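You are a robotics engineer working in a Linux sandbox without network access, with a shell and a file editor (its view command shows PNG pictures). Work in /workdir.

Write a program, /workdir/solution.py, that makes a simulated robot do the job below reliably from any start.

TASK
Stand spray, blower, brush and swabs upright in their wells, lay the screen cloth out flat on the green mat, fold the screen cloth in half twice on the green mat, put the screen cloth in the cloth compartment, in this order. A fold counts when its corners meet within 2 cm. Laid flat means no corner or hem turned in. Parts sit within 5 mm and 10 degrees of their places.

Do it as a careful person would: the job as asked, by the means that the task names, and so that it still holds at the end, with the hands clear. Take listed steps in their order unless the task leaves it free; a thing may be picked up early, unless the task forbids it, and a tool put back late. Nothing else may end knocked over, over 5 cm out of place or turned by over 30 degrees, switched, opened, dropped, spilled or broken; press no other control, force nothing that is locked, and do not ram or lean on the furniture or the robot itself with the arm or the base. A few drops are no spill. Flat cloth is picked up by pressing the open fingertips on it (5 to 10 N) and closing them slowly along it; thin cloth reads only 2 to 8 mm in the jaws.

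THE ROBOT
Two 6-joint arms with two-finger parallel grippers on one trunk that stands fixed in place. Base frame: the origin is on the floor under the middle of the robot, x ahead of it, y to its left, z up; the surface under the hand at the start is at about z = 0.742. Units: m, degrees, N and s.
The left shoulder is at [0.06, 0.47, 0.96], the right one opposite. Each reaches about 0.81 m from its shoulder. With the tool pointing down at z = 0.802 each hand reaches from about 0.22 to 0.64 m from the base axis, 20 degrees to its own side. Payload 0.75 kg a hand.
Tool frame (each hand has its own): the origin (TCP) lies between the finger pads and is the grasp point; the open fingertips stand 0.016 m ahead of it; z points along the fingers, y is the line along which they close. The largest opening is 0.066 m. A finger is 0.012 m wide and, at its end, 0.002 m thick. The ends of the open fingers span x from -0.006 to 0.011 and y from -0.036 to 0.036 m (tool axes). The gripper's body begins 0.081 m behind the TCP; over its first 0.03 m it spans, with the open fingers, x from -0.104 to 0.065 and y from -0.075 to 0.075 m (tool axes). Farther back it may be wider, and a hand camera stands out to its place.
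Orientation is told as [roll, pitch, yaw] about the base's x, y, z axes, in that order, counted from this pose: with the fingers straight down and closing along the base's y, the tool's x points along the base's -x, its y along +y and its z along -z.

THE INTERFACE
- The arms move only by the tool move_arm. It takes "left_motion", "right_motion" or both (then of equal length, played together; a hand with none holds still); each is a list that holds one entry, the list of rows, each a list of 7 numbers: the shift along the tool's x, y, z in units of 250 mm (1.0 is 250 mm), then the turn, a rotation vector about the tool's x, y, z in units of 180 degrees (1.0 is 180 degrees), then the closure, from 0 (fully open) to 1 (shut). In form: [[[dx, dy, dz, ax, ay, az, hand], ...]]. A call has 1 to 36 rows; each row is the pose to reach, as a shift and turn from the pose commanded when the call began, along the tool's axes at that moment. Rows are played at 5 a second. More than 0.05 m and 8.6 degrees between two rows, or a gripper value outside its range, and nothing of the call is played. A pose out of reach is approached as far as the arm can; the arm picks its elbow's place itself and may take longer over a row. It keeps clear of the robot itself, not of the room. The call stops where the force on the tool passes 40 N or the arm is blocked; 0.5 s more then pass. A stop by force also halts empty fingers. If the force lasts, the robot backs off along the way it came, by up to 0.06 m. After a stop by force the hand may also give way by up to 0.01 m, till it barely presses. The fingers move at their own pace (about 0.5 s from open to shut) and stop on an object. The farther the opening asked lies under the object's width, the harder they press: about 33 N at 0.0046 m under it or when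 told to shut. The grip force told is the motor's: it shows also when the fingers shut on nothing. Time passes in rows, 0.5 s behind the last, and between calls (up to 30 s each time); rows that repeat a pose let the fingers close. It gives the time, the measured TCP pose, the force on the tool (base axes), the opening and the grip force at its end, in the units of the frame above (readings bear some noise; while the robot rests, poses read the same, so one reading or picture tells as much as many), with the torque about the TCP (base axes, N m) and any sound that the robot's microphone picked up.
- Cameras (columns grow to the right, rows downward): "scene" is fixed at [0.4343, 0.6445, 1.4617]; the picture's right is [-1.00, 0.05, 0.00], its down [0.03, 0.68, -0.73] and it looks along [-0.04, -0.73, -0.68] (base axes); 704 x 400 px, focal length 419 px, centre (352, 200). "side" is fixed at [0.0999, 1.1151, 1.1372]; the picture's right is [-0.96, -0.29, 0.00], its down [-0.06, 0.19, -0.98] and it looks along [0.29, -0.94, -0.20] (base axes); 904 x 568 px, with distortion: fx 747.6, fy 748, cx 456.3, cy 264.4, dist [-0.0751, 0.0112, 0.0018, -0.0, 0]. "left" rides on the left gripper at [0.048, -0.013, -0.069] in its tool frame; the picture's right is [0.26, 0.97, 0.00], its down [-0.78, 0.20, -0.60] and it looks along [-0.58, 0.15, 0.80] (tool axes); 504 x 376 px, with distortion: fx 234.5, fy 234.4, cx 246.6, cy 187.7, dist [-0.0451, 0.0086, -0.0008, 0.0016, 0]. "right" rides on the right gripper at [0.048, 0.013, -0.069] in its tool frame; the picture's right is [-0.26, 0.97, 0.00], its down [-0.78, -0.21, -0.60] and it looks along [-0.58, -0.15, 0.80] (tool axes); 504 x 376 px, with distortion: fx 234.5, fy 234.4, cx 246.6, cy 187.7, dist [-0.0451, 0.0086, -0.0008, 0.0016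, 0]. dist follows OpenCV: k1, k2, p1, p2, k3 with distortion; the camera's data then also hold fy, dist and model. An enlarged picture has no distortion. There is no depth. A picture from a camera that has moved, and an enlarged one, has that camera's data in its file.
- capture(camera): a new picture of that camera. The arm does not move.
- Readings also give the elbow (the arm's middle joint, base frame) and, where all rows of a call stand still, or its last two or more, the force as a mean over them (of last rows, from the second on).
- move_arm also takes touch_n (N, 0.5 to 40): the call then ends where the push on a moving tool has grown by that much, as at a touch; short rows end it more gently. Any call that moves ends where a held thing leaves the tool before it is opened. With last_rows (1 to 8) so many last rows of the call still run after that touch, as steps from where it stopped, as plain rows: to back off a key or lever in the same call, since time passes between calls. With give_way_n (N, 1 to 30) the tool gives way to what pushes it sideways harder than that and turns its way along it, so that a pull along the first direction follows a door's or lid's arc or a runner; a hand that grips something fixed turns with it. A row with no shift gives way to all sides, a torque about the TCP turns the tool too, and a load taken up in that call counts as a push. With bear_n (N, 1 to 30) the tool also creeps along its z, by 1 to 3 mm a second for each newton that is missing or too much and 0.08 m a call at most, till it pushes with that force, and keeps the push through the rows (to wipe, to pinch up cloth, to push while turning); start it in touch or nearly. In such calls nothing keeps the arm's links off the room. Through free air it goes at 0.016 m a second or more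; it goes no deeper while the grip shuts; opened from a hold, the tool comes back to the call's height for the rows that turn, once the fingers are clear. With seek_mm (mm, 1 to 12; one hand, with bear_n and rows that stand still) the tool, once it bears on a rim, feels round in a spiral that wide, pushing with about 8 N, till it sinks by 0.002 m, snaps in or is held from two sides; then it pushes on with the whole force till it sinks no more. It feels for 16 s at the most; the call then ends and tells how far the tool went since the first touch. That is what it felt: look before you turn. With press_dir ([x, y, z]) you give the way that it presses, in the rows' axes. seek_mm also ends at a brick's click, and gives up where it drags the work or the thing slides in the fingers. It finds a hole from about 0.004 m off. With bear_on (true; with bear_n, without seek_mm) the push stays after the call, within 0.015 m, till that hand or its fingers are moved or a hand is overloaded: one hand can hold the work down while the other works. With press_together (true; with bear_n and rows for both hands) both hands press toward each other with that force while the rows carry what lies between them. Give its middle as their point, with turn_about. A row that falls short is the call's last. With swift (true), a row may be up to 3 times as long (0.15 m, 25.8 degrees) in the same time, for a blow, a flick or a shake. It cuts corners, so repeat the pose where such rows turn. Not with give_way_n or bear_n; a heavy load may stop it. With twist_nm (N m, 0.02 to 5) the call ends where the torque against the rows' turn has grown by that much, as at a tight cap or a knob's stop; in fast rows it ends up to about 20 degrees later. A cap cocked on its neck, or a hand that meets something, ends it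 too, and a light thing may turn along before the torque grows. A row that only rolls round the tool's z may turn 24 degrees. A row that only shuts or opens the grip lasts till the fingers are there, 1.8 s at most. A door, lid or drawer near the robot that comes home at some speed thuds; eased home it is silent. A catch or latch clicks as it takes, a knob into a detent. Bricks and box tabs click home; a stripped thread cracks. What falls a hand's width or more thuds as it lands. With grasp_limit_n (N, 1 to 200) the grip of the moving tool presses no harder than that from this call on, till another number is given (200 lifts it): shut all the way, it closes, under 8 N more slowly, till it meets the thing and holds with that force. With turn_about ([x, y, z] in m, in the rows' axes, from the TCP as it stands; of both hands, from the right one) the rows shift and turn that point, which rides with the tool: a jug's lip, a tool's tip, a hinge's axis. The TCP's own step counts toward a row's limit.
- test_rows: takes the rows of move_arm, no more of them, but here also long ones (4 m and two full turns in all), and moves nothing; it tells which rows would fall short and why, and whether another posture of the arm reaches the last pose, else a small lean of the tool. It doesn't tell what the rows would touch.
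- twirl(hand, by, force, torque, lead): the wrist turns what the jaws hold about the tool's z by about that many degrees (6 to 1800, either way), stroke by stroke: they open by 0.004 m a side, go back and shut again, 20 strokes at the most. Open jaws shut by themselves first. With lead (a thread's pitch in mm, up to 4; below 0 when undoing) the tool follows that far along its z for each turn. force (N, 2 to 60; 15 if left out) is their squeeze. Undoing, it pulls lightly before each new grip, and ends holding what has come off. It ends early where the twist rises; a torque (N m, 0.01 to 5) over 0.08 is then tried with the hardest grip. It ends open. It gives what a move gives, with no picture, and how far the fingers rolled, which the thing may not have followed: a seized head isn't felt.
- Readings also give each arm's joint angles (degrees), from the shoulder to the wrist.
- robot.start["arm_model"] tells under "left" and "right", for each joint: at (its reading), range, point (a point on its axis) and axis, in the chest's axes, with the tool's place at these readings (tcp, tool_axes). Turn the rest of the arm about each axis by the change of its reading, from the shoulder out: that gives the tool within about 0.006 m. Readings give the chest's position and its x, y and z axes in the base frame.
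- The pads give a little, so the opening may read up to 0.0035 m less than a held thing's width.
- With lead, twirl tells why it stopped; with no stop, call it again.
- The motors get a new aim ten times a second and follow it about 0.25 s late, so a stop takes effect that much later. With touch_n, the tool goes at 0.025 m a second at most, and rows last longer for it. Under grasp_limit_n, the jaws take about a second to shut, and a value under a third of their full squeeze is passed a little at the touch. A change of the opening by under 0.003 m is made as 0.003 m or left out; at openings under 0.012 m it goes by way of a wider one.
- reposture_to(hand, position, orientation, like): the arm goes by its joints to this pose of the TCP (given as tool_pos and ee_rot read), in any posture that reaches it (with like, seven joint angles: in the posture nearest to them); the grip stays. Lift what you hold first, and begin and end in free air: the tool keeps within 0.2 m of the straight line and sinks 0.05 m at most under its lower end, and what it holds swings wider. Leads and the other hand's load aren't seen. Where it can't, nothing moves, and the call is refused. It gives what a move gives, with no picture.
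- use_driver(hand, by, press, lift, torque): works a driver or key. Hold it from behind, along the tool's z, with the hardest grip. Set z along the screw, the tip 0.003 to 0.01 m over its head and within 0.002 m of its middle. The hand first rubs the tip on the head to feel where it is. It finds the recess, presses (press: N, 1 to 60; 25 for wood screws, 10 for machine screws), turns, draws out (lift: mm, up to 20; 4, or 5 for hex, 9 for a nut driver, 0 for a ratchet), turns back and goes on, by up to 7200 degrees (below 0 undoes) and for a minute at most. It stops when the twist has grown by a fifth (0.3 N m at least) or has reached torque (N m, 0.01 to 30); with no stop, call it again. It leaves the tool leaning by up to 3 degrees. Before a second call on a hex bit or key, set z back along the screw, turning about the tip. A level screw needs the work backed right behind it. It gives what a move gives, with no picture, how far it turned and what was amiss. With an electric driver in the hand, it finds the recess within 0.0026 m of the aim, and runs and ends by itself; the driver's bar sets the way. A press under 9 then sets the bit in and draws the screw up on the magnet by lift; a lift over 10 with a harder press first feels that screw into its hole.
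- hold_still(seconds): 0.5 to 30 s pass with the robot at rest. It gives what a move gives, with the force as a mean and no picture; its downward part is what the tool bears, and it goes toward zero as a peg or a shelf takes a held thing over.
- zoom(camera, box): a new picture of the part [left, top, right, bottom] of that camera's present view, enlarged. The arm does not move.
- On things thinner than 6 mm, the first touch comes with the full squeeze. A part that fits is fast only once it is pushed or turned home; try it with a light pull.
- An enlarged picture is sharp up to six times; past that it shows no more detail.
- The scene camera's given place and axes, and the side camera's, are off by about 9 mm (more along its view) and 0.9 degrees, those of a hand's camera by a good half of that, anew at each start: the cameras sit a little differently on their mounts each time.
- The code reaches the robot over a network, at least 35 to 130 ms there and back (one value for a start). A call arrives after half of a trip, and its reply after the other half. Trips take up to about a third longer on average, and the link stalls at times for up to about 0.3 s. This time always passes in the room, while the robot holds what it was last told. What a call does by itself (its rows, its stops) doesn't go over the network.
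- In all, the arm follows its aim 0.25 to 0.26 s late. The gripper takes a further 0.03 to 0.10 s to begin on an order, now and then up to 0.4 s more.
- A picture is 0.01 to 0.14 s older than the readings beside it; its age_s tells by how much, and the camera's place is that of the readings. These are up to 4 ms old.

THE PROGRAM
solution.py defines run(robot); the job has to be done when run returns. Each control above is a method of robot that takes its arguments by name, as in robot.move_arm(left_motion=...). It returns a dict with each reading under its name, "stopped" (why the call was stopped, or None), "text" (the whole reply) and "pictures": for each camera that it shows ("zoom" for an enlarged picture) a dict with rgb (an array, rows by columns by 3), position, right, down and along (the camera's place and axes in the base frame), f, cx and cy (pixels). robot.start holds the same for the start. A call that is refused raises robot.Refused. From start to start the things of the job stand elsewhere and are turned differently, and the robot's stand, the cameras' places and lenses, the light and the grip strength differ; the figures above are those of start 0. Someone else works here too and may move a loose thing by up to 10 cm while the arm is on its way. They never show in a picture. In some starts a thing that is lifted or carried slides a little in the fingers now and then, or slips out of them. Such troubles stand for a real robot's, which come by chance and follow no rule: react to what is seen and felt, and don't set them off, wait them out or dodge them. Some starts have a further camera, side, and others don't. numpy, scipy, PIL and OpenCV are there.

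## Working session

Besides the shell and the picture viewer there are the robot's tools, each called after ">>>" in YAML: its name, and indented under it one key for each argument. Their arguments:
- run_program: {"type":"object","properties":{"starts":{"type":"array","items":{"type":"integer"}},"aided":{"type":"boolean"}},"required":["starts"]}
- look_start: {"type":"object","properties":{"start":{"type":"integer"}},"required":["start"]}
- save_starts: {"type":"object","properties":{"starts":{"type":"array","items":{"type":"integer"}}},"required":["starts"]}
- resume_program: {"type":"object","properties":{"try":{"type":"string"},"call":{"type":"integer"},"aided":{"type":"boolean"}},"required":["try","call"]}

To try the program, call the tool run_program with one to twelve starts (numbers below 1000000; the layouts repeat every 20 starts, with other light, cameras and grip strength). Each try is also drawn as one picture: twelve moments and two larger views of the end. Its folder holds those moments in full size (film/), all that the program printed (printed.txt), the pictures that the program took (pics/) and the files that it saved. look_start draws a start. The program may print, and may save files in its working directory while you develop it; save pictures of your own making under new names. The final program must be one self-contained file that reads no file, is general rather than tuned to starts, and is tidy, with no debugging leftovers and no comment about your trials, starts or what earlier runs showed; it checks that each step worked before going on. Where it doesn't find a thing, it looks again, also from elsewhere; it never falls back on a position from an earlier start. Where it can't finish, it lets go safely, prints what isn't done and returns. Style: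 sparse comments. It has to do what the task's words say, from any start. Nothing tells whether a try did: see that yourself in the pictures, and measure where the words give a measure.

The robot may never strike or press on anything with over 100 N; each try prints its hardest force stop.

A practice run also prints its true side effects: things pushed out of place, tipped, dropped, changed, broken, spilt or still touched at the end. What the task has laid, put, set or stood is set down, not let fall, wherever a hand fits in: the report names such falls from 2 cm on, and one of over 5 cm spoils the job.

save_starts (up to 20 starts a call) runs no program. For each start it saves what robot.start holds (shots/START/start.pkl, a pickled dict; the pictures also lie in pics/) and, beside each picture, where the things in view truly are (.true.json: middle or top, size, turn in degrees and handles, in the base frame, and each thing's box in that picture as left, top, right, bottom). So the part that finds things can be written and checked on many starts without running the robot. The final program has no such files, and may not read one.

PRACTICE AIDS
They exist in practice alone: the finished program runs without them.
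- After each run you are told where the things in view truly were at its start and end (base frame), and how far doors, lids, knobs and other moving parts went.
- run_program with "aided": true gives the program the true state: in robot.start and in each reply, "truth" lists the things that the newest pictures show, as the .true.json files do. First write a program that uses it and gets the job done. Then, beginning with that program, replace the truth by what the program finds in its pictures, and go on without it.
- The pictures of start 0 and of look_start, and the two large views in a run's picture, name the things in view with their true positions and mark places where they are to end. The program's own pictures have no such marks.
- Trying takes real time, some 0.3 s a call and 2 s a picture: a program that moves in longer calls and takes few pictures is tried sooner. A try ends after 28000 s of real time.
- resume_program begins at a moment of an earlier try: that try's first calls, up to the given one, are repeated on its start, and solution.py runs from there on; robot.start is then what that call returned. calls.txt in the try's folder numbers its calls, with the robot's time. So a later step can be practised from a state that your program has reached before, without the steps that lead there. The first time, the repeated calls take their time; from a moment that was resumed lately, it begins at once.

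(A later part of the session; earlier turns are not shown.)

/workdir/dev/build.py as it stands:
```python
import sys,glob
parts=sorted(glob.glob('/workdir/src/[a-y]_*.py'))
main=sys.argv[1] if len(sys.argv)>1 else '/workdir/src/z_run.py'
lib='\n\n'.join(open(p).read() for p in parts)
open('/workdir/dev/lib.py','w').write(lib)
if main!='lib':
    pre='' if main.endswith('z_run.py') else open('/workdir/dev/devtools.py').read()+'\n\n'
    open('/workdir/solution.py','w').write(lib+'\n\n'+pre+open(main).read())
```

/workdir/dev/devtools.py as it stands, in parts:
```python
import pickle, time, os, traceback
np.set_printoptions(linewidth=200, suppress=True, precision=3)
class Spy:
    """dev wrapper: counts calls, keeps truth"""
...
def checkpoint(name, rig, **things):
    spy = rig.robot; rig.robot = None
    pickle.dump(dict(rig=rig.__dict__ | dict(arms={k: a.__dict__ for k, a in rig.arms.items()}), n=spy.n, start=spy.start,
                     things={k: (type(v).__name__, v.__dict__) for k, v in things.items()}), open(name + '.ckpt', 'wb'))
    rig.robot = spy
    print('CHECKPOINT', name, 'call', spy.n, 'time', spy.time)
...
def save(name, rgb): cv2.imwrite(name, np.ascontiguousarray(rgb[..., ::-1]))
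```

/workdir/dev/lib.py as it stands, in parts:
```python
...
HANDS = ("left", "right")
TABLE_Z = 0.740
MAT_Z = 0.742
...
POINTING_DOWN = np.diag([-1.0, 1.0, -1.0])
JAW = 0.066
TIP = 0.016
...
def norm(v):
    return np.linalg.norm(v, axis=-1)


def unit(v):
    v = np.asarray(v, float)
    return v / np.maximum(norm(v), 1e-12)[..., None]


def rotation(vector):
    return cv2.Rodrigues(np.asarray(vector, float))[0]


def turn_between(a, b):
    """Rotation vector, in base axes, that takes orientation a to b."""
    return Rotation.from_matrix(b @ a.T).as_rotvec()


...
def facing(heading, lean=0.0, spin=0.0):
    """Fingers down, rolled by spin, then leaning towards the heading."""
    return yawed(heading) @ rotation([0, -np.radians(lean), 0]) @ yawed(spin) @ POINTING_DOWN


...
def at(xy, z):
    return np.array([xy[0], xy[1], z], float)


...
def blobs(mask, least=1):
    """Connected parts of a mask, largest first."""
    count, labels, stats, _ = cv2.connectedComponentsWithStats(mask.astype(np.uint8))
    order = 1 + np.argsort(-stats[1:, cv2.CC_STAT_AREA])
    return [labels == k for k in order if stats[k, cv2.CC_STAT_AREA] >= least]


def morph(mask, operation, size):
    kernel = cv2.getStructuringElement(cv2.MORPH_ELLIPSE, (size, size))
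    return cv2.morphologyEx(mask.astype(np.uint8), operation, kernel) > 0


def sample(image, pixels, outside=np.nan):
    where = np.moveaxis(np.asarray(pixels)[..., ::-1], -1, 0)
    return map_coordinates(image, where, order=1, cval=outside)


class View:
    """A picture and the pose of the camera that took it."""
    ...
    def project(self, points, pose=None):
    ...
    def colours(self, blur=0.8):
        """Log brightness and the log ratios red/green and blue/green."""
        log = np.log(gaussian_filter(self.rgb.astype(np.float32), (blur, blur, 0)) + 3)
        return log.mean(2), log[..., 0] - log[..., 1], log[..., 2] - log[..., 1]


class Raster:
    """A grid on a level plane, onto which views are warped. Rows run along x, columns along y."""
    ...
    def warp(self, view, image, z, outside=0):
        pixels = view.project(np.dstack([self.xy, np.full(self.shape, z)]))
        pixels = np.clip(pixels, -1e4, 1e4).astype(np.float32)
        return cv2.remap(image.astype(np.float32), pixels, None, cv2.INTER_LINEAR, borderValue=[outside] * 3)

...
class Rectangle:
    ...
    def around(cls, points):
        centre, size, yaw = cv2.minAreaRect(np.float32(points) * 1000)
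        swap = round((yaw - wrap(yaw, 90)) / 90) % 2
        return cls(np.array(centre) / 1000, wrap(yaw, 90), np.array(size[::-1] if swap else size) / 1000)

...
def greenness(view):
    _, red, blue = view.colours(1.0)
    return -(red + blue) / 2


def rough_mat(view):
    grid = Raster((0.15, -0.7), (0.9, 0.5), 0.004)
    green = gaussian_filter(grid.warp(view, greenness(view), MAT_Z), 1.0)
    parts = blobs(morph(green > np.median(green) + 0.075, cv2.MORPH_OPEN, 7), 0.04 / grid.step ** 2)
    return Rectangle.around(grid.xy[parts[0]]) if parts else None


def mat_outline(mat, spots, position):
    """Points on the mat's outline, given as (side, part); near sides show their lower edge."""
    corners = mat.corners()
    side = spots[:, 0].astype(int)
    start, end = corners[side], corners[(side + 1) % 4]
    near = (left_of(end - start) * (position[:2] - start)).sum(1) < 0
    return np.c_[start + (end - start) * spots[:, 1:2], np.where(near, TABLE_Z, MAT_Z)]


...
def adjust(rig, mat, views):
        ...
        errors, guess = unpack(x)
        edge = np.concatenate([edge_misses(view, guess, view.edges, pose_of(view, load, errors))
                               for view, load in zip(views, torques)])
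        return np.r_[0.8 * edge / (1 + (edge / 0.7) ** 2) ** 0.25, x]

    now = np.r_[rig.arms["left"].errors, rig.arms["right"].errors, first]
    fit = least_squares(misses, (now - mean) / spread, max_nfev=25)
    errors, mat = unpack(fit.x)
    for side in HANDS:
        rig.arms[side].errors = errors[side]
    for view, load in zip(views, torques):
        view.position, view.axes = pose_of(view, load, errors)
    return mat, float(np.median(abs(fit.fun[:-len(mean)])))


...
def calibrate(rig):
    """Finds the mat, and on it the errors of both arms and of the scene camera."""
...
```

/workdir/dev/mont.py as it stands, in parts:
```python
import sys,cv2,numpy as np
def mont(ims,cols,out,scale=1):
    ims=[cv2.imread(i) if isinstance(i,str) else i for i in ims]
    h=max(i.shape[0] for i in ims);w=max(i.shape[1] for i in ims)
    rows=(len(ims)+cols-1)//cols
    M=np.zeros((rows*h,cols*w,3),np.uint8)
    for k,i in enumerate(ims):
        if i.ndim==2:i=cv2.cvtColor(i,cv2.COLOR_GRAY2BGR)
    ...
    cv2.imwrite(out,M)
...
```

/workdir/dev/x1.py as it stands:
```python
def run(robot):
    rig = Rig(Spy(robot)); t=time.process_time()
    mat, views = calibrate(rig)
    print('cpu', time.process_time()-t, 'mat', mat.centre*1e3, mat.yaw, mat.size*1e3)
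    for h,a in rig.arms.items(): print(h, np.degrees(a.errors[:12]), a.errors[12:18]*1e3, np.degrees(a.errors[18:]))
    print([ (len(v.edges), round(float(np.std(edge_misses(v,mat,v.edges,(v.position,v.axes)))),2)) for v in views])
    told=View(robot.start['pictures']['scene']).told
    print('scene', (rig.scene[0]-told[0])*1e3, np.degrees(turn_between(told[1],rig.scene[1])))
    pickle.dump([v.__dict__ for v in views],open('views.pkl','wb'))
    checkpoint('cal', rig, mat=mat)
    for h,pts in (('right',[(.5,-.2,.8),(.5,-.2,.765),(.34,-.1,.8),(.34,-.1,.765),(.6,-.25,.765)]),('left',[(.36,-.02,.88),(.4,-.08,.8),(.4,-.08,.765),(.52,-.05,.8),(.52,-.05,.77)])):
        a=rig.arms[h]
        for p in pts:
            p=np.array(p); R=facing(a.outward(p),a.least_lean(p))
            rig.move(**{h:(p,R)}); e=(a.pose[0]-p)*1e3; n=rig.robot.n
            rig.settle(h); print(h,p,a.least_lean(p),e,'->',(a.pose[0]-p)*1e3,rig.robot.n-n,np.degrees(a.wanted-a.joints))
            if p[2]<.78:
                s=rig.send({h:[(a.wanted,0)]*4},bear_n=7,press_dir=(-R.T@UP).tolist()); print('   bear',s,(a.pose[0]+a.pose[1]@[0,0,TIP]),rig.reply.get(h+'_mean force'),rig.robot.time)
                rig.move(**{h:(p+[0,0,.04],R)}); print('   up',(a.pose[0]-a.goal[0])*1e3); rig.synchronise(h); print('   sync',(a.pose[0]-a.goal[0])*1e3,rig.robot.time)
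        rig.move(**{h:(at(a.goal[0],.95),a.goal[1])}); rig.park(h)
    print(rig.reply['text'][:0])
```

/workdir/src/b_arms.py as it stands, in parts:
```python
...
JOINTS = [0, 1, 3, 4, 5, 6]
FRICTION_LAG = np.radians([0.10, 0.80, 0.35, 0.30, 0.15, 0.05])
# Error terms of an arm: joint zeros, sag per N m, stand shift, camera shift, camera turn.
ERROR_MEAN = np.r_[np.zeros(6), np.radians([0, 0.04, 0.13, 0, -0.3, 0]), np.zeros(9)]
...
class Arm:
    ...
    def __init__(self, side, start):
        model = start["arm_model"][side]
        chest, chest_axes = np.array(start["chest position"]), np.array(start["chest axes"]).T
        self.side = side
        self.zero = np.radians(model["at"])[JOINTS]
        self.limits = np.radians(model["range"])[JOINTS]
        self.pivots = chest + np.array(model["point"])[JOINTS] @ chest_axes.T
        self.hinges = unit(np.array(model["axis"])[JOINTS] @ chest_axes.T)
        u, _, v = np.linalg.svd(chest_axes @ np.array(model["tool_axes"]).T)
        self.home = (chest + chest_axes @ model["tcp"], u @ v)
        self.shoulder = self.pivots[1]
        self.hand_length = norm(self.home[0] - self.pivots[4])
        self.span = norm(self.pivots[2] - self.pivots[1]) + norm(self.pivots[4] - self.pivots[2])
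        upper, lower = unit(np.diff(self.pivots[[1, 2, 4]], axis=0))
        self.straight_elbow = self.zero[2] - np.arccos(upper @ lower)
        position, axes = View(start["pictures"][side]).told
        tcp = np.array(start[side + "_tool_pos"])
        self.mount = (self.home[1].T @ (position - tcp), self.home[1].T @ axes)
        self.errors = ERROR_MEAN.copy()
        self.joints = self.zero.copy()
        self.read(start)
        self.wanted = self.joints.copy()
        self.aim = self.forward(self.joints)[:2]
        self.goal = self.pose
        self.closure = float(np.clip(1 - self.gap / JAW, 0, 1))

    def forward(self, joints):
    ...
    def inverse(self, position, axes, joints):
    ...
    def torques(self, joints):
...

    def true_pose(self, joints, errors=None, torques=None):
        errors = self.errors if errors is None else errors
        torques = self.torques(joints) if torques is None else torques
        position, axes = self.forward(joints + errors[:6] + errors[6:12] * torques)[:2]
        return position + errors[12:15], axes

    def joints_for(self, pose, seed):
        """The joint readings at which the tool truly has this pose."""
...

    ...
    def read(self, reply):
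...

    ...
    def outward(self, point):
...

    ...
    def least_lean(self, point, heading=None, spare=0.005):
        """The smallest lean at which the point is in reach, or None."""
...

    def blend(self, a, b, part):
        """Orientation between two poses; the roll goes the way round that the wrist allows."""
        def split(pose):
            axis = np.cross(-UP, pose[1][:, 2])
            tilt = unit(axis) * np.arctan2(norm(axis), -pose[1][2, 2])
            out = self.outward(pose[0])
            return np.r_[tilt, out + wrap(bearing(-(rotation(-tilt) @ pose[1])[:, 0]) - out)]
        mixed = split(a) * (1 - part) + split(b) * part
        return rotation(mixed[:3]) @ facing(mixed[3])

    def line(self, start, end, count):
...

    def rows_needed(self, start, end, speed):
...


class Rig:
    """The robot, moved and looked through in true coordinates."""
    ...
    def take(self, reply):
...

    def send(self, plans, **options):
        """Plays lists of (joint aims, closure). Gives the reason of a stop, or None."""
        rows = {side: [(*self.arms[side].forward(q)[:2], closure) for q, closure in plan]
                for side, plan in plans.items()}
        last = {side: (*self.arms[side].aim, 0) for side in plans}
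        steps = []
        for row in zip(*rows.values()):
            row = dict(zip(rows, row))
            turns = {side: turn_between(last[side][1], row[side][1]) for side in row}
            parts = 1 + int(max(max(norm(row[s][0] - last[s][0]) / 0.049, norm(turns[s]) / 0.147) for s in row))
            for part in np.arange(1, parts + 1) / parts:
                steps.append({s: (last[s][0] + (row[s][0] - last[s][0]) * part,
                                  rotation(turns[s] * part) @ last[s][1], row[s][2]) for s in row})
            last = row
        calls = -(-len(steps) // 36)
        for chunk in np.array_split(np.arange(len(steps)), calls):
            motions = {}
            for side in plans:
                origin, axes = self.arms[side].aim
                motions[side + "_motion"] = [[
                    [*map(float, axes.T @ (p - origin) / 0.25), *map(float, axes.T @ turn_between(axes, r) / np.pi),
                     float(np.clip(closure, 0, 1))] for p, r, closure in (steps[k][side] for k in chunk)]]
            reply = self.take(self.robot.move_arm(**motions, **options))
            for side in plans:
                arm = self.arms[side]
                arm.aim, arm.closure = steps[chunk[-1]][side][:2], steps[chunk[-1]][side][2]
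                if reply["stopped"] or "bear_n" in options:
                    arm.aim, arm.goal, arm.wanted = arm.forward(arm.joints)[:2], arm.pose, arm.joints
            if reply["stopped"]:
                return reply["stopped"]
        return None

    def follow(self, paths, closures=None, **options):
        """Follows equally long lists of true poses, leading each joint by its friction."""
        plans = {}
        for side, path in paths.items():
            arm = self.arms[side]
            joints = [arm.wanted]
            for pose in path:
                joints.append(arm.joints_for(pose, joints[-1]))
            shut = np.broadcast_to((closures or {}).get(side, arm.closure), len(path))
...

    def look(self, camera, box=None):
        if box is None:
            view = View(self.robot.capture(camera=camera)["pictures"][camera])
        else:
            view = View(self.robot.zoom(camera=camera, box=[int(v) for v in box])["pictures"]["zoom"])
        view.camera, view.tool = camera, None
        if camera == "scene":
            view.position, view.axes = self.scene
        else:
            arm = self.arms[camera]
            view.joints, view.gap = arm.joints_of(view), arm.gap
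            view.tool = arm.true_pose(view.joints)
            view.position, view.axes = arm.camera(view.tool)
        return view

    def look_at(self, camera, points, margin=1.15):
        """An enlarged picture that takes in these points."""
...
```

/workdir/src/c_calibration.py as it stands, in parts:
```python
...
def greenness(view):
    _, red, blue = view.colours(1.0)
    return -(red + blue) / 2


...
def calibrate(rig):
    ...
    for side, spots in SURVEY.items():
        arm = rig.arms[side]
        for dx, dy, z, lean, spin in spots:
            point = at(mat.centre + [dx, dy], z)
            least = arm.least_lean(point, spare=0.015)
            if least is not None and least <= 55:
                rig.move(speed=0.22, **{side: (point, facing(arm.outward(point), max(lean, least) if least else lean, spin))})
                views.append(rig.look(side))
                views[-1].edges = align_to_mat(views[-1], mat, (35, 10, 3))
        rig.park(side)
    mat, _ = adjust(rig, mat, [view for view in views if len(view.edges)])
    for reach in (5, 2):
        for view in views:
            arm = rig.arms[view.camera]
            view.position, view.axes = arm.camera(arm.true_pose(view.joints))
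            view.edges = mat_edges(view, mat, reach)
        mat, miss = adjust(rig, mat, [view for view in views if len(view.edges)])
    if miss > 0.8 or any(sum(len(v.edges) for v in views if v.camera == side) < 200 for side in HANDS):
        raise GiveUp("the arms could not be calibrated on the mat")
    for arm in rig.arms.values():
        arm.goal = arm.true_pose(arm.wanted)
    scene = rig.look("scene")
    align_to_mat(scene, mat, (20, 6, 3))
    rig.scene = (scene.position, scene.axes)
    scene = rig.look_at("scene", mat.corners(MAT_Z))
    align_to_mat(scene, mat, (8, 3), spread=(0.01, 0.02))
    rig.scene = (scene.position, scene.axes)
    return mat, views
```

```bash
cd /workdir; python3 - <<'E'
s=open('src/b_arms.py').read()
s=s.replace('''FRICTION_LAG = np.radians([0.10, 0.80, 0.35, 0.30, 0.15, 0.05])
''','''# How far each joint trails its aim, by friction and by droop: a fixed part and a part per N m.
FRICTION = np.radians([[0.17, 0.50, 0.48, 0.17, 0.24, 0.20], [0, 0.10, 0, 0, 0, 0]])
DROOP = np.radians([[0, 0.25, 0, 0, 0, 0], [0, 0.17, 0.11, 0.7, 0.38, 0]])
''')
s=s.replace('''    def true_pose(self''','''    def servo_aim(self, joints, way):
        """The joint aim that brings the arm to these joints when it moves this way (-1 to 1 for each)."""
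        load = self.torques(joints)
        return joints - DROOP[0] - DROOP[1] * load + way * (FRICTION[0] + FRICTION[1] * abs(load))

    def true_pose(self''')
a=s.index('    def send(self'); b=s.index('    def look(self')
s=s[:a]+'''    def send(self, plans, **options):
        """Plays lists of (joint aims, closure). Gives the reason of a stop, or None."""
        rows = {side: [(*self.arms[side].forward(q)[:2], closure) for q, closure in plan]
                for side, plan in plans.items()}
        last = {side: self.arms[side].aim for side in plans}
        steps = []
        for row in zip(*rows.values()):
            row = dict(zip(rows, row))
            turns = {side: turn_between(last[side][1], row[side][1]) for side in row}
            longest = max(max(norm(row[s][0] - last[s][0]) / 0.049, norm(turns[s]) / 0.147) for s in row)
            parts = 1 + int(longest / (3 if options.get("swift") else 1))
            for part in np.arange(1, parts + 1) / parts:
                steps.append({s: (last[s][0] + (row[s][0] - last[s][0]) * part,
                                  rotation(turns[s] * part) @ last[s][1], row[s][2]) for s in row})
            last = row
        for chunk in np.array_split(np.arange(len(steps)), -(-len(steps) // 36)):
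            motions = {}
            for side in plans:
                origin, axes = self.arms[side].aim
                motions[side + "_motion"] = [[
                    [*map(float, axes.T @ (p - origin) / 0.25), *map(float, axes.T @ turn_between(axes, r) / np.pi),
                     float(np.clip(closure, 0, 1))] for p, r, closure in (steps[k][side] for k in chunk)]]
            stopped = self.take(self.robot.move_arm(**motions, **options))["stopped"]
            for side in plans:
                arm = self.arms[side]
                arm.aim, arm.closure = steps[chunk[-1]][side][:2], steps[chunk[-1]][side][2]
                if stopped:
                    arm.aim, arm.goal, arm.wanted = arm.forward(arm.joints)[:2], arm.pose, arm.joints
                    arm.aim_known = False
            if stopped:
                return stopped
        return None

    def follow(self, paths, closures=None, relax=True, **options):
        """Follows equally long lists of true poses, leading each joint by its friction."""
        plans = {}
        for side, path in paths.items():
            arm = self.arms[side]
            joints, ways = [arm.wanted], [np.zeros(6)]
            for pose in path:
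                joints.append(arm.joints_for(pose, joints[-1]))
                ways.append(np.clip(ways[-1] + (joints[-1] - joints[-2]) / np.radians(0.3), -1, 1))
            shut = np.broadcast_to((closures or {}).get(side, arm.closure), len(path))
            plans[side] = [(arm.servo_aim(q, way), c) for q, way, c in zip(joints[1:], ways[1:], shut)]
            if relax:
                plans[side] += [plans[side][-1]] * 2 + [(arm.servo_aim(joints[-1], 0), shut[-1])]
            arm.goal, arm.wanted = path[-1], joints[-1]
        return self.send(plans, **options)

    def move(self, speed=0.17, closures=None, relax=True, **routes):
        """Goes in straight lines through a pose, or a list of poses, for each hand given."""
        routes = {side: route if isinstance(route, list) else [route] for side, route in routes.items()}
        paths = {side: [self.arms[side].goal] for side in routes}
        for side in routes:
            arm = self.arms[side]
            if not arm.aim_known and arm.goal[0][2] > TABLE_Z + 0.04:
                self.synchronise(side)
        for leg in zip(*routes.values()):
            count = max(self.arms[side].rows_needed(paths[side][-1], end, speed) for side, end in zip(routes, leg))
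            for side, end in zip(routes, leg):
                paths[side] += self.arms[side].line(paths[side][-1], end, count)
        return self.follow({side: path[1:] for side, path in paths.items()}, closures, relax)

    def settle(self, *sides, within=0.0012):
        """Nudges the joints until the tools are at their goals."""
        extra = {side: np.zeros(6) for side in sides}
        for _ in range(4):
            plans = {}
            for side in sides:
                arm = self.arms[side]
                miss = arm.wanted - arm.joints
                if norm(arm.pose[0] - arm.goal[0]) > within or norm(miss) > np.radians(1.0):
                    extra[side] = np.where(extra[side] * miss > 0, extra[side], 0) + 0.7 * miss.clip(-0.02, 0.02)
                    push = arm.servo_aim(arm.wanted + extra[side], 0.9 * np.tanh(miss / np.radians(0.04)))
                    plans[side] = [(push, arm.closure)] * 3 + [(arm.servo_aim(arm.wanted, 0), arm.closure)]
            if not plans or self.send(plans):
                return

    def synchronise(self, side):
        """Makes the controller's aim known again; only in free air."""
        arm = self.arms[side]
        position, axes = arm.forward(arm.servo_aim(arm.wanted, 0))[:2]
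        angles = Rotation.from_matrix(axes @ POINTING_DOWN).as_euler("xyz", degrees=True)
        like = np.zeros(7)
        like[JOINTS] = np.degrees(arm.wanted)
        try:
            self.take(self.robot.reposture_to(hand=side, position=position.tolist(), orientation=angles.tolist(),
                                              like=like.tolist()))
            arm.aim, arm.aim_known = (position, axes), True
        except self.robot.Refused:
            pass

    def jaws(self, openings, rows=2, **options):
        """Sets the opening, in metres, of each hand given."""
        plans = {}
        for side, opening in openings.items():
            arm = self.arms[side]
            still = arm.inverse(*arm.aim, arm.wanted)
            plans[side] = [(still, closure) for closure in np.linspace(arm.closure, 1 - opening / JAW, rows + 1)[1:]]
        return self.send(plans, **options)

    def press(self, side, force, opening=None, rows=3, **options):
        """Bears straight down with a force, and may close the fingers meanwhile."""
        arm = self.arms[side]
        opening = JAW * (1 - arm.closure) if opening is None else opening
        stopped = self.jaws({side: opening}, rows, bear_n=force, press_dir=(-arm.aim[1][2]).tolist(), **options)
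        arm.aim = (at(arm.aim[0], arm.forward(arm.joints)[0][2]), arm.aim[1])
        arm.goal, arm.wanted, arm.aim_known = arm.pose, arm.joints, False
        return stopped

'''+s[b:]
s=s.replace("        self.goal = self.pose\n","        self.aim_known = False\n        self.goal = self.pose\n")
open('src/b_arms.py','w').write(s)
s=open('src/c_calibration.py').read()
a=s.index('def rough_mat'); b=s.index('def mat_outline')
s=s[:a]+'''def rough_mat(view):
    grid = Raster((0.15, -0.7), (0.9, 0.5), 0.004)
    green = gaussian_filter(grid.warp(view, greenness(view).clip(-0.05, 0.3), MAT_Z), 1.0)
    wide = cv2.blur(green, (55, 55))
    middle = grid.xy[np.unravel_index(wide.argmax(), grid.shape)]
    distance = abs(grid.xy - middle).max(2)
    inside, outside = np.median(green[distance < 0.12]), np.percentile(green[(distance > 0.24) & (distance < 0.32)], 60)
    parts = blobs(morph(green > (inside + outside) / 2, cv2.MORPH_OPEN, 13), 0.05 / grid.step ** 2)
    if not parts or inside < outside + 0.06:
        return None
    mat = Rectangle.around(grid.xy[parts[0]])
    return mat if mat.size.min() > 0.3 and mat.size.max() < 0.5 else None


'''+s[b:]
s=s.replace('''    for side in HANDS:
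        rig.synchronise(side)
''','')
open('src/c_calibration.py','w').write(s)
E
python3 dev/build.py lib; cat > dev/t2.py <<'E'
import sys; sys.path.insert(0,'/workdir/dev')
from lib import *; import pickle,json,glob
def load(f):
    d=json.load(open(f[:-4]+'.json')); d['rgb']=cv2.imread(f)[...,::-1]; return View(d)
if __name__=='__main__':
  for f in [f'shots/{i}/pics/000_scene.png' for i in range(20)]+['runs/004_start6/pics/006_scene.png']:
    m=rough_mat(load(f)); print(f[:12], m and (m.centre.round(3),round(m.yaw,1),m.size.round(3)))
E
python3 dev/t2.py
```

```text
shots/0/pics None
shots/1/pics None
shots/2/pics None
shots/3/pics None
shots/4/pics None
shots/5/pics None
shots/6/pics None
shots/7/pics (array([ 0.444, -0.008]), 0.0, array([0.404, 0.496]))
shots/8/pics None
shots/9/pics None
shots/10/pic None
shots/11/pic (array([ 0.44 , -0.085]), -0.9, array([0.377, 0.496]))
shots/12/pic None
shots/13/pic None
shots/14/pic None
shots/15/pic None
shots/16/pic None
shots/17/pic None
shots/18/pic None
shots/19/pic None
runs/004_sta None
```

```bash
cd /workdir; python3 - <<'E'
s=open('src/c_calibration.py').read()
s=s.replace("    return -(red + blue) / 2\n","    return np.where(abs(red - blue) < 0.5, -(red + blue) / 2, 0.0)\n")
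open('src/c_calibration.py','w').write(s)
E
python3 dev/build.py lib; python3 dev/t2.py; cat > dev/t3.py <<'E'
from t2 import *
np.set_printoptions(linewidth=200,suppress=True,precision=2)
for i in range(20):
    v=load(f'shots/{i}/pics/000_scene.png'); c=v.colours(1.5); dy=-.05*(i==1)
    P=v.project(np.array([[.6,-.2+dy,.742],[.72,-.1,.74]]))
    print(i,*[np.array([sample(k,P[j:j+1])[0] for k in c]) for j in range(2)])
E
cd dev; cd ..; PYTHONPATH=dev python3 dev/t3.py
```

```text
shots/0/pics None
shots/1/pics (array([ 0.42 , -0.186]), 0.0, array([0.372, 0.396]))
shots/2/pics (array([ 0.454, -0.13 ]), 0.0, array([0.376, 0.396]))
shots/3/pics (array([ 0.45 , -0.138]), 0.0, array([0.376, 0.396]))
shots/4/pics (array([ 0.462, -0.132]), 0.0, array([0.376, 0.4  ]))
shots/5/pics (array([ 0.458, -0.126]), 0.0, array([0.368, 0.388]))
shots/6/pics (array([ 0.456, -0.128]), 0.0, array([0.38, 0.4 ]))
shots/7/pics (array([ 0.464, -0.07 ]), 0.0, array([0.364, 0.372]))
shots/8/pics (array([ 0.45 , -0.106]), 0.0, array([0.368, 0.388]))
shots/9/pics (array([ 0.466, -0.102]), 0.0, array([0.368, 0.388]))
shots/10/pic (array([ 0.436, -0.102]), -0.7, array([0.378, 0.392]))
shots/11/pic (array([ 0.439, -0.137]), -1.0, array([0.378, 0.393]))
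shots/12/pic (array([ 0.464, -0.104]), 0.0, array([0.364, 0.376]))
shots/13/pic (array([ 0.426, -0.104]), 0.0, array([0.368, 0.384]))
shots/14/pic (array([ 0.458, -0.12 ]), 0.0, array([0.376, 0.392]))
shots/15/pic None
shots/16/pic (array([ 0.45 , -0.094]), 0.0, array([0.376, 0.388]))
shots/17/pic (array([ 0.462, -0.11 ]), 0.0, array([0.376, 0.396]))
shots/18/pic (array([ 0.506, -0.114]), 0.0, array([0.384, 0.396]))
shots/19/pic (array([ 0.454, -0.114]), 0.0, array([0.368, 0.388]))
runs/004_sta (array([ 0.454, -0.13 ]), 0.0, array([0.384, 0.404]))Traceback (most recent call last):
  File "/workdir/dev/t3.py", line 1, in <module>
    from t2 import *
  File "/workdir/dev/t2.py", line 2, in <module>
    from lib import *; import pickle,json,glob
    ^^^^^^^^^^^^^^^^^
  File "/workdir/dev/lib.py", line 4, in <module>
    import cv2
ModuleNotFoundError: No module named 'cv2'
```

```bash
cd /workdir; sed -i 's/(35, 10, 3)/(50, 12, 3)/; s/(20, 6, 3)/(28, 8, 3)/' src/c_calibration.py; python3 - <<'E'
s=open('dev/x1.py').read()
a=s.index("            if p[2]<.78"); b=s.index("        rig.move(**{h:(at(a.goal[0],.95)")
s=s[:a]+'''            if p[2]<.78:
                rig.move(speed=.05,relax=False,**{h:(at(p,MAT_Z+.003)-R[:,2]*[0,0,TIP],R)}); print('   low',(a.pose[0]-a.goal[0])*1e3)
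                s=rig.press(h,7); print('   bear',s,(a.pose[0]+a.pose[1]@[0,0,TIP])*1e3-(p+R[:,2]*TIP)*[1e3,1e3,0],rig.reply.get(h+'_mean force'),rig.robot.time)
                rig.move(**{h:(p+[0,0,.04],R)}); print('   up',(a.pose[0]-a.goal[0])*1e3)
'''+s[b:]
s=s.replace("print(h,p,a.least_lean(p),e,'->',(a.pose[0]-p)*1e3,rig.robot.n-n,np.degrees(a.wanted-a.joints))","print(h,a.least_lean(p),e.round(1),'->',((a.pose[0]-p)*1e3).round(1),rig.robot.n-n)")
s=s.replace("precision=3","precision=1")
open('dev/x1.py','w').write(s)
E
sed -i 's/precision=3/precision=2/' dev/devtools.py; python3 dev/build.py dev/x1.py
```

```text
(no output)
```

>>> run_program:
  starts: [1,6]

```text
start 1: the program ran to its end; ended at 189 s after 113 calls; force stops 0; side effects: none; picture: runs/007_start1/film.png
truly, at the start (base frame, m): spray bottle middle [0.466, 0.31, 0.799], turned -100.0 degrees; air blower middle [0.622, 0.128, 0.802], turned -150.0 degrees; dust brush middle [0.497, 0.107, 0.795], turned -90.0 degrees; swab tube middle [0.604, 0.2, 0.784], turned 38.0 degrees; screen cloth middle [0.379, 0.17, 0.76], its own corners [[0.34, 0.275, 0.741], [0.375, 0.176, 0.741], [0.485, 0.111, 0.741], [0.295, 0.144, 0.741]], 23% lying open; green mat top [0.46, -0.17, 0.742], turned 90.0 degrees; cloth compartment top [0.386, -0.505, 0.744], turned -90.0 degrees; video plug middle [0.51, 0.621, 0.746], turned -90.0 degrees; sound plug middle [0.513, 0.554, 0.745], turned -90.0 degrees; sound lead middle [0.376, 0.525, 0.743]; sound plug middle [0.513, 0.496, 0.745], turned -90.0 degrees; network plug middle [0.512, 0.429, 0.747], turned -90.0 degrees; network lead middle [0.376, 0.4, 0.743]
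truly, at the end (base frame, m): spray bottle middle [0.466, 0.31, 0.799], turned -100.0 degrees; air blower middle [0.622, 0.128, 0.802], turned -150.0 degrees; dust brush middle [0.497, 0.107, 0.795], turned -90.0 degrees; swab tube middle [0.604, 0.2, 0.784], turned 38.0 degrees; screen cloth middle [0.379, 0.17, 0.76], its own corners [[0.34, 0.275, 0.741], [0.375, 0.176, 0.741], [0.485, 0.111, 0.741], [0.295, 0.144, 0.741]], 23% lying open; green mat top [0.46, -0.17, 0.742], turned 90.0 degrees; cloth compartment top [0.386, -0.505, 0.744], turned -90.0 degrees; sound lead middle [0.376, 0.525, 0.743]; network lead middle [0.376, 0.4, 0.743]; kit case middle [0.42, -0.505, 0.754], turned -90.0 degrees; sound plug middle [0.513, 0.554, 0.745], turned -90.0 degrees; sound plug middle [0.513, 0.496, 0.745], turned -90.0 degrees; video plug middle [0.51, 0.621, 0.746], turned -90.0 degrees; network plug middle [0.512, 0.429, 0.747], turned -90.0 degrees; network plug middle [0.512, 0.371, 0.747], turned -90.0 degrees
cpu 12.104337433 mat [ 462.2  -173.03] -0.45924902728893746 [377.24 396.51]
left [ 0.47  0.07 -0.15  0.26 -2.94 -2.33 -0.    0.02  0.1  -0.12 -0.3  -0.01] [-0.56 -1.46 -1.4   3.88 -3.16 -0.65] [ 0.08 -0.27  0.08]
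right [-0.55 -0.1  -0.53 -0.15  1.24  1.86  0.    0.    0.1   0.2  -0.04  0.  ] [ 0.56  1.46 -2.14  1.79  1.14 -5.95] [0.09 0.25 0.05]
[(94, 0.35), (85, 0.37), (94, 0.31), (123, 0.15), (99, 0.26), (113, 0.36), (111, 0.23), (94, 0.21), (58, 0.15), (120, 0.24), (66, 0.32), (92, 0.35), (67, 0.22), (114, 0.17), (77, 0.25), (106, 0.32), (122, 0.3), (66, 0.22), (50, 0.16), (131, 0.18)]
scene [18.05 -8.59 -8.36] [ 0.47 -1.22  0.06]
CHECKPOINT cal call 49 time 74.2
right 0 [-0.7  2.9  4.8] -> [-0.1  0.4 -0.3] 4
right 0 [0.5 0.8 0. ] -> [0.5 0.8 0. ] 0
   low [1.1  1.61 2.37]
   bear None [  0.89   0.53 741.39] [-4.86, -3.35, 6.87] 97.0
   up [-0.59  0.87 -0.2 ]
right 0 [-3.1 -1.  -0.3] -> [0.8 0.9 1.3] 4
right 0 [-0.5 -1.3  0.6] -> [-2.6 -2.9 -2. ] 4
   low [-1.52 -2.54 -1.45]
   bear None [ -1.23  -2.4  740.35] [-8.69, -11.79, 10.24] 117.7
   up [-0.36  0.76 -1.37]
right 0 [-0.7  0.7 -3.9] -> [0.6 0.  0.3] 1
   low [1.42 0.21 1.72]
   bear None [  1.84   0.33 741.72] [-5.11, -2.42, 6.65] 127.0
   up [0.95 0.53 3.11]
left 0 [ 10.4 -19.1   2.4] -> [ 10.3 -17.3  12.2] 4
left 18 [ 12.4 -21.7   7. ] -> [ 11.9 -22.9  19.4] 4
left 17 [ 11.2 -22.4  14.5] -> [ 13.5 -24.1  16.3] 4
   low [ 11.51 -22.26  12.39]
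   bear None [ 11.41 -22.78 750.16] [2.67, -4.29, 3.92] 163.6
   up [  8.2  -20.76   3.63]
left 32 [1.2 1.  0.1] -> [-0.3 -0.2  1.7] 4
left 32 [-0.6 -1.1  0.8] -> [0.9 0.1 0. ] 1
   low [ 0.7   0.35 -1.61]
   bear None [  2.18  -2.21 743.4 ] [-16.89, 19.56, 9.27] 180.0
   up [ 0.51 -0.18  2.  ]

start 6: the program ran to its end; ended at 159 s after 95 calls; force stops 0; side effects: none; picture: runs/007_start6/film.png
truly, at the start (base frame, m): spray bottle middle [0.511, 0.249, 0.799], turned 91.0 degrees; air blower middle [0.671, 0.176, 0.802], turned -88.0 degrees; dust brush middle [0.542, 0.131, 0.795], turned -78.0 degrees; swab tube middle [0.482, 0.164, 0.784], turned -115.0 degrees; screen cloth middle [0.394, 0.191, 0.761], its own corners [[0.369, 0.303, 0.741], [0.384, 0.193, 0.741], [0.502, 0.097, 0.755], [0.329, 0.212, 0.741]], 23% lying open; green mat top [0.46, -0.12, 0.742], turned 90.0 degrees; cloth compartment top [0.386, -0.455, 0.744], turned -90.0 degrees; network lead middle [0.376, 0.45, 0.743]; network plug middle [0.512, 0.421, 0.747], turned -90.0 degrees; network plug middle [0.512, 0.479, 0.747], turned -90.0 degrees
truly, at the end (base frame, m): spray bottle middle [0.511, 0.249, 0.799], turned 91.0 degrees; air blower middle [0.671, 0.176, 0.802], turned -88.0 degrees; dust brush middle [0.542, 0.131, 0.795], turned -78.0 degrees; swab tube middle [0.482, 0.164, 0.784], turned -115.0 degrees; screen cloth middle [0.394, 0.191, 0.761], its own corners [[0.369, 0.303, 0.741], [0.384, 0.193, 0.741], [0.502, 0.097, 0.755], [0.329, 0.212, 0.741]], 23% lying open; green mat top [0.46, -0.12, 0.742], turned 90.0 degrees; cloth compartment top [0.386, -0.455, 0.744], turned -90.0 degrees; sound lead middle [0.376, 0.575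, 0.743]; network lead middle [0.376, 0.45, 0.743]; kit case middle [0.42, -0.455, 0.754], turned -90.0 degrees; sound plug middle [0.513, 0.546, 0.745], turned -90.0 degrees; network plug middle [0.512, 0.479, 0.747], turned -90.0 degrees; network plug middle [0.512, 0.421, 0.747], turned -90.0 degrees
cpu 9.81502898 mat [ 456.79 -119.77] -0.01868068369459592 [379.08 400.02]
left [-0.84 -0.61 -0.12  2.87  0.46 -1.91  0.    0.02  0.13  0.01 -0.26 -0.  ] [-0.27  3.03 -1.67  0.5  -2.29  2.79] [-0.49 -0.47  0.07]
right [-1.32 -0.47  0.42  4.32 -0.49 -1.19 -0.    0.02  0.08 -0.2  -0.27 -0.01] [ 0.27 -3.03  0.35  0.76  0.83  1.1 ] [-0.13 -0.44 -0.04]
[(102, 0.36), (69, 0.26), (97, 0.24), (96, 0.13), (89, 0.2), (107, 0.33), (98, 0.21), (100, 0.26), (41, 0.32), (115, 0.13), (90, 0.41), (63, 0.17), (59, 0.17), (107, 0.6), (89, 0.47), (103, 0.34), (110, 0.16), (67, 0.12), (45, 0.16), (134, 0.58)]
scene [ -2.79  -6.04 -20.34] [-0.23 -0.41 -0.28]
CHECKPOINT cal call 49 time 74.0
right 0 [ 0.9 -0.8  0.1] -> [-0.8 -0.3 -0.7] 1
right 0 [ 0.5 -0.  -0.8] -> [ 0.5 -0.  -0.8] 0
   low [ 0.68  0.43 -0.51]
   bear None [  0.15  -0.1  741.6 ] [-13.19, -8.71, 9.12] 90.0
   up [ 0.74  0.04 -4.82]
right 0 [-1.  -0.3 -1.1] -> [0.6 0.4 0.3] 1
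right 0 [-1.5 -1.4  0.5] -> [-0.2  0.6  0.2] 1
   low [-0.63  0.25 -0.4 ]
   bear None [ -0.64   0.23 743.2 ] [-5.24, -6.82, 10.57] 101.5
   up [-0.62 -0.63 -4.06]
right 0 [0.1 0.2 1.3] -> [-0.5 -0.1  0.1] 3
   low [1.22 0.18 1.58]
   bear None [  0.04  -0.45 741.2 ] [-11.58, -5.28, 6.49] 113.4
   up [-0.01 -0.19 -0.59]
left 0 [ 0.3  0.6 -3.3] -> [0.2 0.  0.1] 1
left 18 [-0.8 -0.5 -0.1] -> [-0.8 -0.5 -0.1] 0
left 17 [-0.4 -0.6  2.9] -> [ 0.6  0.7 -0.7] 1
   low [0.54 0.31 0.63]
   bear None [  0.98  -0.55 744.67] [-3.33, 6.33, 9.36] 135.5
   up [-0.52  0.86 -1.01]
left 32 [-1.2 -0.2 -4.6] -> [-1.2  1.9 -6.3] 4
left 33 [ 0.5  0.1 -0.2] -> [ 0.5  0.1 -0.2] 0
   low [ 1.47 -0.27  2.15]
   bear None [  2.9   -1.93 747.25] [-15.94, 19.21, 9.75] 149.8
   up [ 0.35 -1.76  4.77]
```

```bash
cd /workdir; head -12 runs/007*1/printed.txt;  head -12 runs/007*6/printed.txt
```

```text
cpu 12.104337433 mat [ 462.2  -173.03] -0.45924902728893746 [377.24 396.51]
left [ 0.47  0.07 -0.15  0.26 -2.94 -2.33 -0.    0.02  0.1  -0.12 -0.3  -0.01] [-0.56 -1.46 -1.4   3.88 -3.16 -0.65] [ 0.08 -0.27  0.08]
right [-0.55 -0.1  -0.53 -0.15  1.24  1.86  0.    0.    0.1   0.2  -0.04  0.  ] [ 0.56  1.46 -2.14  1.79  1.14 -5.95] [0.09 0.25 0.05]
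[(94, 0.35), (85, 0.37), (94, 0.31), (123, 0.15), (99, 0.26), (113, 0.36), (111, 0.23), (94, 0.21), (58, 0.15), (120, 0.24), (66, 0.32), (92, 0.35), (67, 0.22), (114, 0.17), (77, 0.25), (106, 0.32), (122, 0.3), (66, 0.22), (50, 0.16), (131, 0.18)]
scene [18.05 -8.59 -8.36] [ 0.47 -1.22  0.06]
CHECKPOINT cal call 49 time 74.2
right 0 [-0.7  2.9  4.8] -> [-0.1  0.4 -0.3] 4
right 0 [0.5 0.8 0. ] -> [0.5 0.8 0. ] 0
   low [1.1  1.61 2.37]
   bear None [  0.89   0.53 741.39] [-4.86, -3.35, 6.87] 97.0
   up [-0.59  0.87 -0.2 ]
right 0 [-3.1 -1.  -0.3] -> [0.8 0.9 1.3] 4
cpu 9.81502898 mat [ 456.79 -119.77] -0.01868068369459592 [379.08 400.02]
left [-0.84 -0.61 -0.12  2.87  0.46 -1.91  0.    0.02  0.13  0.01 -0.26 -0.  ] [-0.27  3.03 -1.67  0.5  -2.29  2.79] [-0.49 -0.47  0.07]
right [-1.32 -0.47  0.42  4.32 -0.49 -1.19 -0.    0.02  0.08 -0.2  -0.27 -0.01] [ 0.27 -3.03  0.35  0.76  0.83  1.1 ] [-0.13 -0.44 -0.04]
[(102, 0.36), (69, 0.26), (97, 0.24), (96, 0.13), (89, 0.2), (107, 0.33), (98, 0.21), (100, 0.26), (41, 0.32), (115, 0.13), (90, 0.41), (63, 0.17), (59, 0.17), (107, 0.6), (89, 0.47), (103, 0.34), (110, 0.16), (67, 0.12), (45, 0.16), (134, 0.58)]
scene [ -2.79  -6.04 -20.34] [-0.23 -0.41 -0.28]
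CHECKPOINT cal call 49 time 74.0
right 0 [ 0.9 -0.8  0.1] -> [-0.8 -0.3 -0.7] 1
right 0 [ 0.5 -0.  -0.8] -> [ 0.5 -0.  -0.8] 0
   low [ 0.68  0.43 -0.51]
   bear None [  0.15  -0.1  741.6 ] [-13.19, -8.71, 9.12] 90.0
   up [ 0.74  0.04 -4.82]
right 0 [-1.  -0.3 -1.1] -> [0.6 0.4 0.3] 1
```

```bash
cd /workdir; python3 - <<'E'
s=open('src/b_arms.py').read()
s=s.replace('''        return self.follow({side: path[1:] for side, path in paths.items()}, closures, relax)
''','''        stopped = self.follow({side: path[1:] for side, path in paths.items()}, closures, relax)
        for side in routes:
            arm = self.arms[side]
            if abs(arm.wanted - arm.joints).max() > np.radians(2.5) or norm(arm.pose[0] - arm.goal[0]) > 0.009:
                arm.aim_known = False
        return stopped
''')
s=s.replace('''        extra = {side: np.zeros(6) for side in sides}
''','''        extra = {side: np.zeros(6) for side in sides}
        for side in sides:
            if not self.arms[side].aim_known and self.arms[side].goal[0][2] > TABLE_Z + 0.04:
                self.synchronise(side)
''')
open('src/b_arms.py','w').write(s)
s=open('dev/devtools.py').read()
s=s.replace("            return r\n","""            odd = [l for l in r['text'].split('\\n') if not l.startswith(('left_', 'right_', 'left joints', 'right joints', 'chest', 'time', 'taken', 'stopped')) and 'times;' not in l]
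            if odd and name != 'test_rows': print('   [%d] %s note: %s' % (s.n, name, ' | '.join(odd)[:300]))
            return r
""")
open('dev/devtools.py','w').write(s)
E
cat > dev/x3.py <<'E'
def shot(rig,name,pts=None,cam='scene'):
    if pts is None: pts=np.array([[x,y,z] for x in (.25,.66) for y in (-.33,.2) for z in (.74,1.1)])
    v=rig.look_at(cam,pts,1.0) if cam!='side' else View(rig.robot.capture(camera='side')['pictures']['side'])
    save(name+'.png',v.rgb); t=rig.robot.truth['screen cloth']
    print(name,'call',rig.robot.n,'t',rig.robot.time,'wall',round(time.time()-T0),t['own_corners'],t['lies_open'],t['top_z'],[a.gap for a in rig.arms.values()]); return np.array(t['own_corners'])
def pinch(rig,h,xy,spin=0,opening=.04,force=7,lean=None,z0=.83):
    a=rig.arms[h]; p=at(xy,MAT_Z+.02); lean=a.least_lean(p) if lean is None else lean; R=facing(a.outward(p),lean,spin)
    tip=lambda z:(at(xy,z)-R[:,2]*TIP,R)
    rig.move(closures={h:1-opening/JAW},**{h:[(at(a.goal[0],max(a.goal[0][2],.95)),a.goal[1]),tip(.93),tip(z0)]}); rig.settle(h)
    rig.move(speed=.06,relax=False,**{h:tip(MAT_Z+.004)}); rig.press(h,force); rig.press(h,force,0.0,rows=8); print('pinch gap',a.gap,a.pose[0])
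    return R
def run(robot):
    global T0; T0=time.time()
    rig = Rig(Spy(robot)); mat, views = calibrate(rig); checkpoint('cal', rig, mat=mat)
    c=shot(rig,'s0'); L=rig.arms['left']
    xy=c[2,:2]+unit(np.array(rig.robot.truth['screen cloth']['centre'][:2])-c[2,:2])*.02
    R=pinch(rig,'left',xy,opening=.03); shot(rig,'s1'); save('h1.png',rig.look('left').rgb)
    rig.move(left=(at(xy,.85),R)); shot(rig,'s2'); save('h2.png',rig.look('left').rgb)
    rig.move(left=[(at(xy,.95),R),(np.array([.38,.1,1.2]),facing(-50,10))]); shot(rig,'s3'); shot(rig,'d3',cam='side')
    p=np.array([.40,-.02,1.2]); rig.move(left=(p,facing(-55,35))); robot.hold_still(seconds=1); rig.robot.n+=1; shot(rig,'s4'); shot(rig,'d4',cam='side')
    rig.move(right=(np.array([.33,-.36,1.02]),facing(40,55,35))); save('h4.png',rig.look('right').rgb)
    checkpoint('hang', rig, mat=mat)
E
python3 dev/build.py dev/x3.py
```

```text
(no output)
```

>>> run_program:
  starts: [0]
  aided: true

```text
start 0: the program ran to its end; ended at 109 s after 73 calls; force stops 0; side effects: none; picture: runs/008_start0/film.png
truly, at the start (base frame, m): spray bottle middle [0.667, 0.201, 0.799], turned -78.0 degrees; air blower middle [0.616, 0.315, 0.802], turned 141.0 degrees; dust brush middle [0.564, 0.133, 0.795], turned -72.0 degrees; swab tube middle [0.46, 0.172, 0.784], turned -87.0 degrees; screen cloth middle [0.347, 0.143, 0.762], its own corners [[0.318, 0.245, 0.741], [0.346, 0.139, 0.741], [0.427, 0.106, 0.752], [0.297, 0.167, 0.741]], 21% lying open; green mat top [0.46, -0.12, 0.742], turned 90.0 degrees; cloth compartment top [0.386, -0.455, 0.744], turned -90.0 degrees; network lead middle [0.376, 0.45, 0.743]; network plug middle [0.512, 0.421, 0.747], turned -90.0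 degrees; kit case middle [0.42, -0.455, 0.754], turned -90.0 degrees; network plug middle [0.512, 0.479, 0.747], turned -90.0 degrees; sound plug middle [0.513, 0.546, 0.745], turned -90.0 degrees; sound lead middle [0.376, 0.575, 0.743]
truly, at the end (base frame, m): spray bottle middle [0.667, 0.201, 0.799], turned -78.0 degrees; air blower middle [0.616, 0.315, 0.802], turned 141.0 degrees; dust brush middle [0.564, 0.133, 0.795], turned -72.0 degrees; swab tube middle [0.46, 0.172, 0.784], turned -87.0 degrees; screen cloth middle [0.347, 0.143, 0.762], its own corners [[0.318, 0.245, 0.741], [0.346, 0.139, 0.741], [0.422, 0.107, 0.746], [0.297, 0.167, 0.741]], 21% lying open; green mat top [0.46, -0.12, 0.742], turned 90.0 degrees; cloth compartment top [0.386, -0.455, 0.744], turned -90.0 degrees; kit case middle [0.42, -0.455, 0.754], turned -90.0 degrees
CHECKPOINT cal call 49 time 71.5
s0 call 50 t 71.5 wall 67 [[0.318, 0.245, 0.741], [0.346, 0.139, 0.741], [0.427, 0.106, 0.752], [0.297, 0.167, 0.741]] 0.21 0.809 [0.066, 0.066]
pinch gap 0.0 [0.4  0.11 0.75]
s1 call 58 t 92.9 wall 84 [[0.318, 0.245, 0.741], [0.346, 0.139, 0.741], [0.422, 0.107, 0.746], [0.297, 0.167, 0.741]] 0.21 0.809 [0.0, 0.066]
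s2 call 61 t 95.0 wall 87 [[0.318, 0.245, 0.741], [0.346, 0.139, 0.741], [0.422, 0.107, 0.746], [0.297, 0.167, 0.741]] 0.21 0.809 [0.0, 0.066]
s3 call 65 t 99.3 wall 91 [[0.318, 0.245, 0.741], [0.346, 0.139, 0.741], [0.422, 0.107, 0.746], [0.297, 0.167, 0.741]] 0.21 0.809 [0.0, 0.066]
d3 call 66 t 99.3 wall 92 [[0.318, 0.245, 0.741], [0.346, 0.139, 0.741], [0.422, 0.107, 0.746], [0.297, 0.167, 0.741]] 0.21 0.809 [0.0, 0.066]
s4 call 70 t 102.2 wall 96 [[0.318, 0.245, 0.741], [0.346, 0.139, 0.741], [0.422, 0.107, 0.746], [0.297, 0.167, 0.741]] 0.21 0.809 [0.0, 0.066]
d4 call 71 t 102.2 wall 97 [[0.318, 0.245, 0.741], [0.346, 0.139, 0.741], [0.422, 0.107, 0.746], [0.297, 0.167, 0.741]] 0.21 0.809 [0.0, 0.066]
CHECKPOINT hang call 73 time 108.7
```

```bash
cd /workdir; R=runs/008_start0; python3 dev/mont.py view/a.png 3 0.6 $R/s1.png $R/s2.png $R/s3.png $R/s4.png $R/d3.png $R/d4.png $R/h1.png $R/h2.png $R/h4.png
```

```text
(no output)
```

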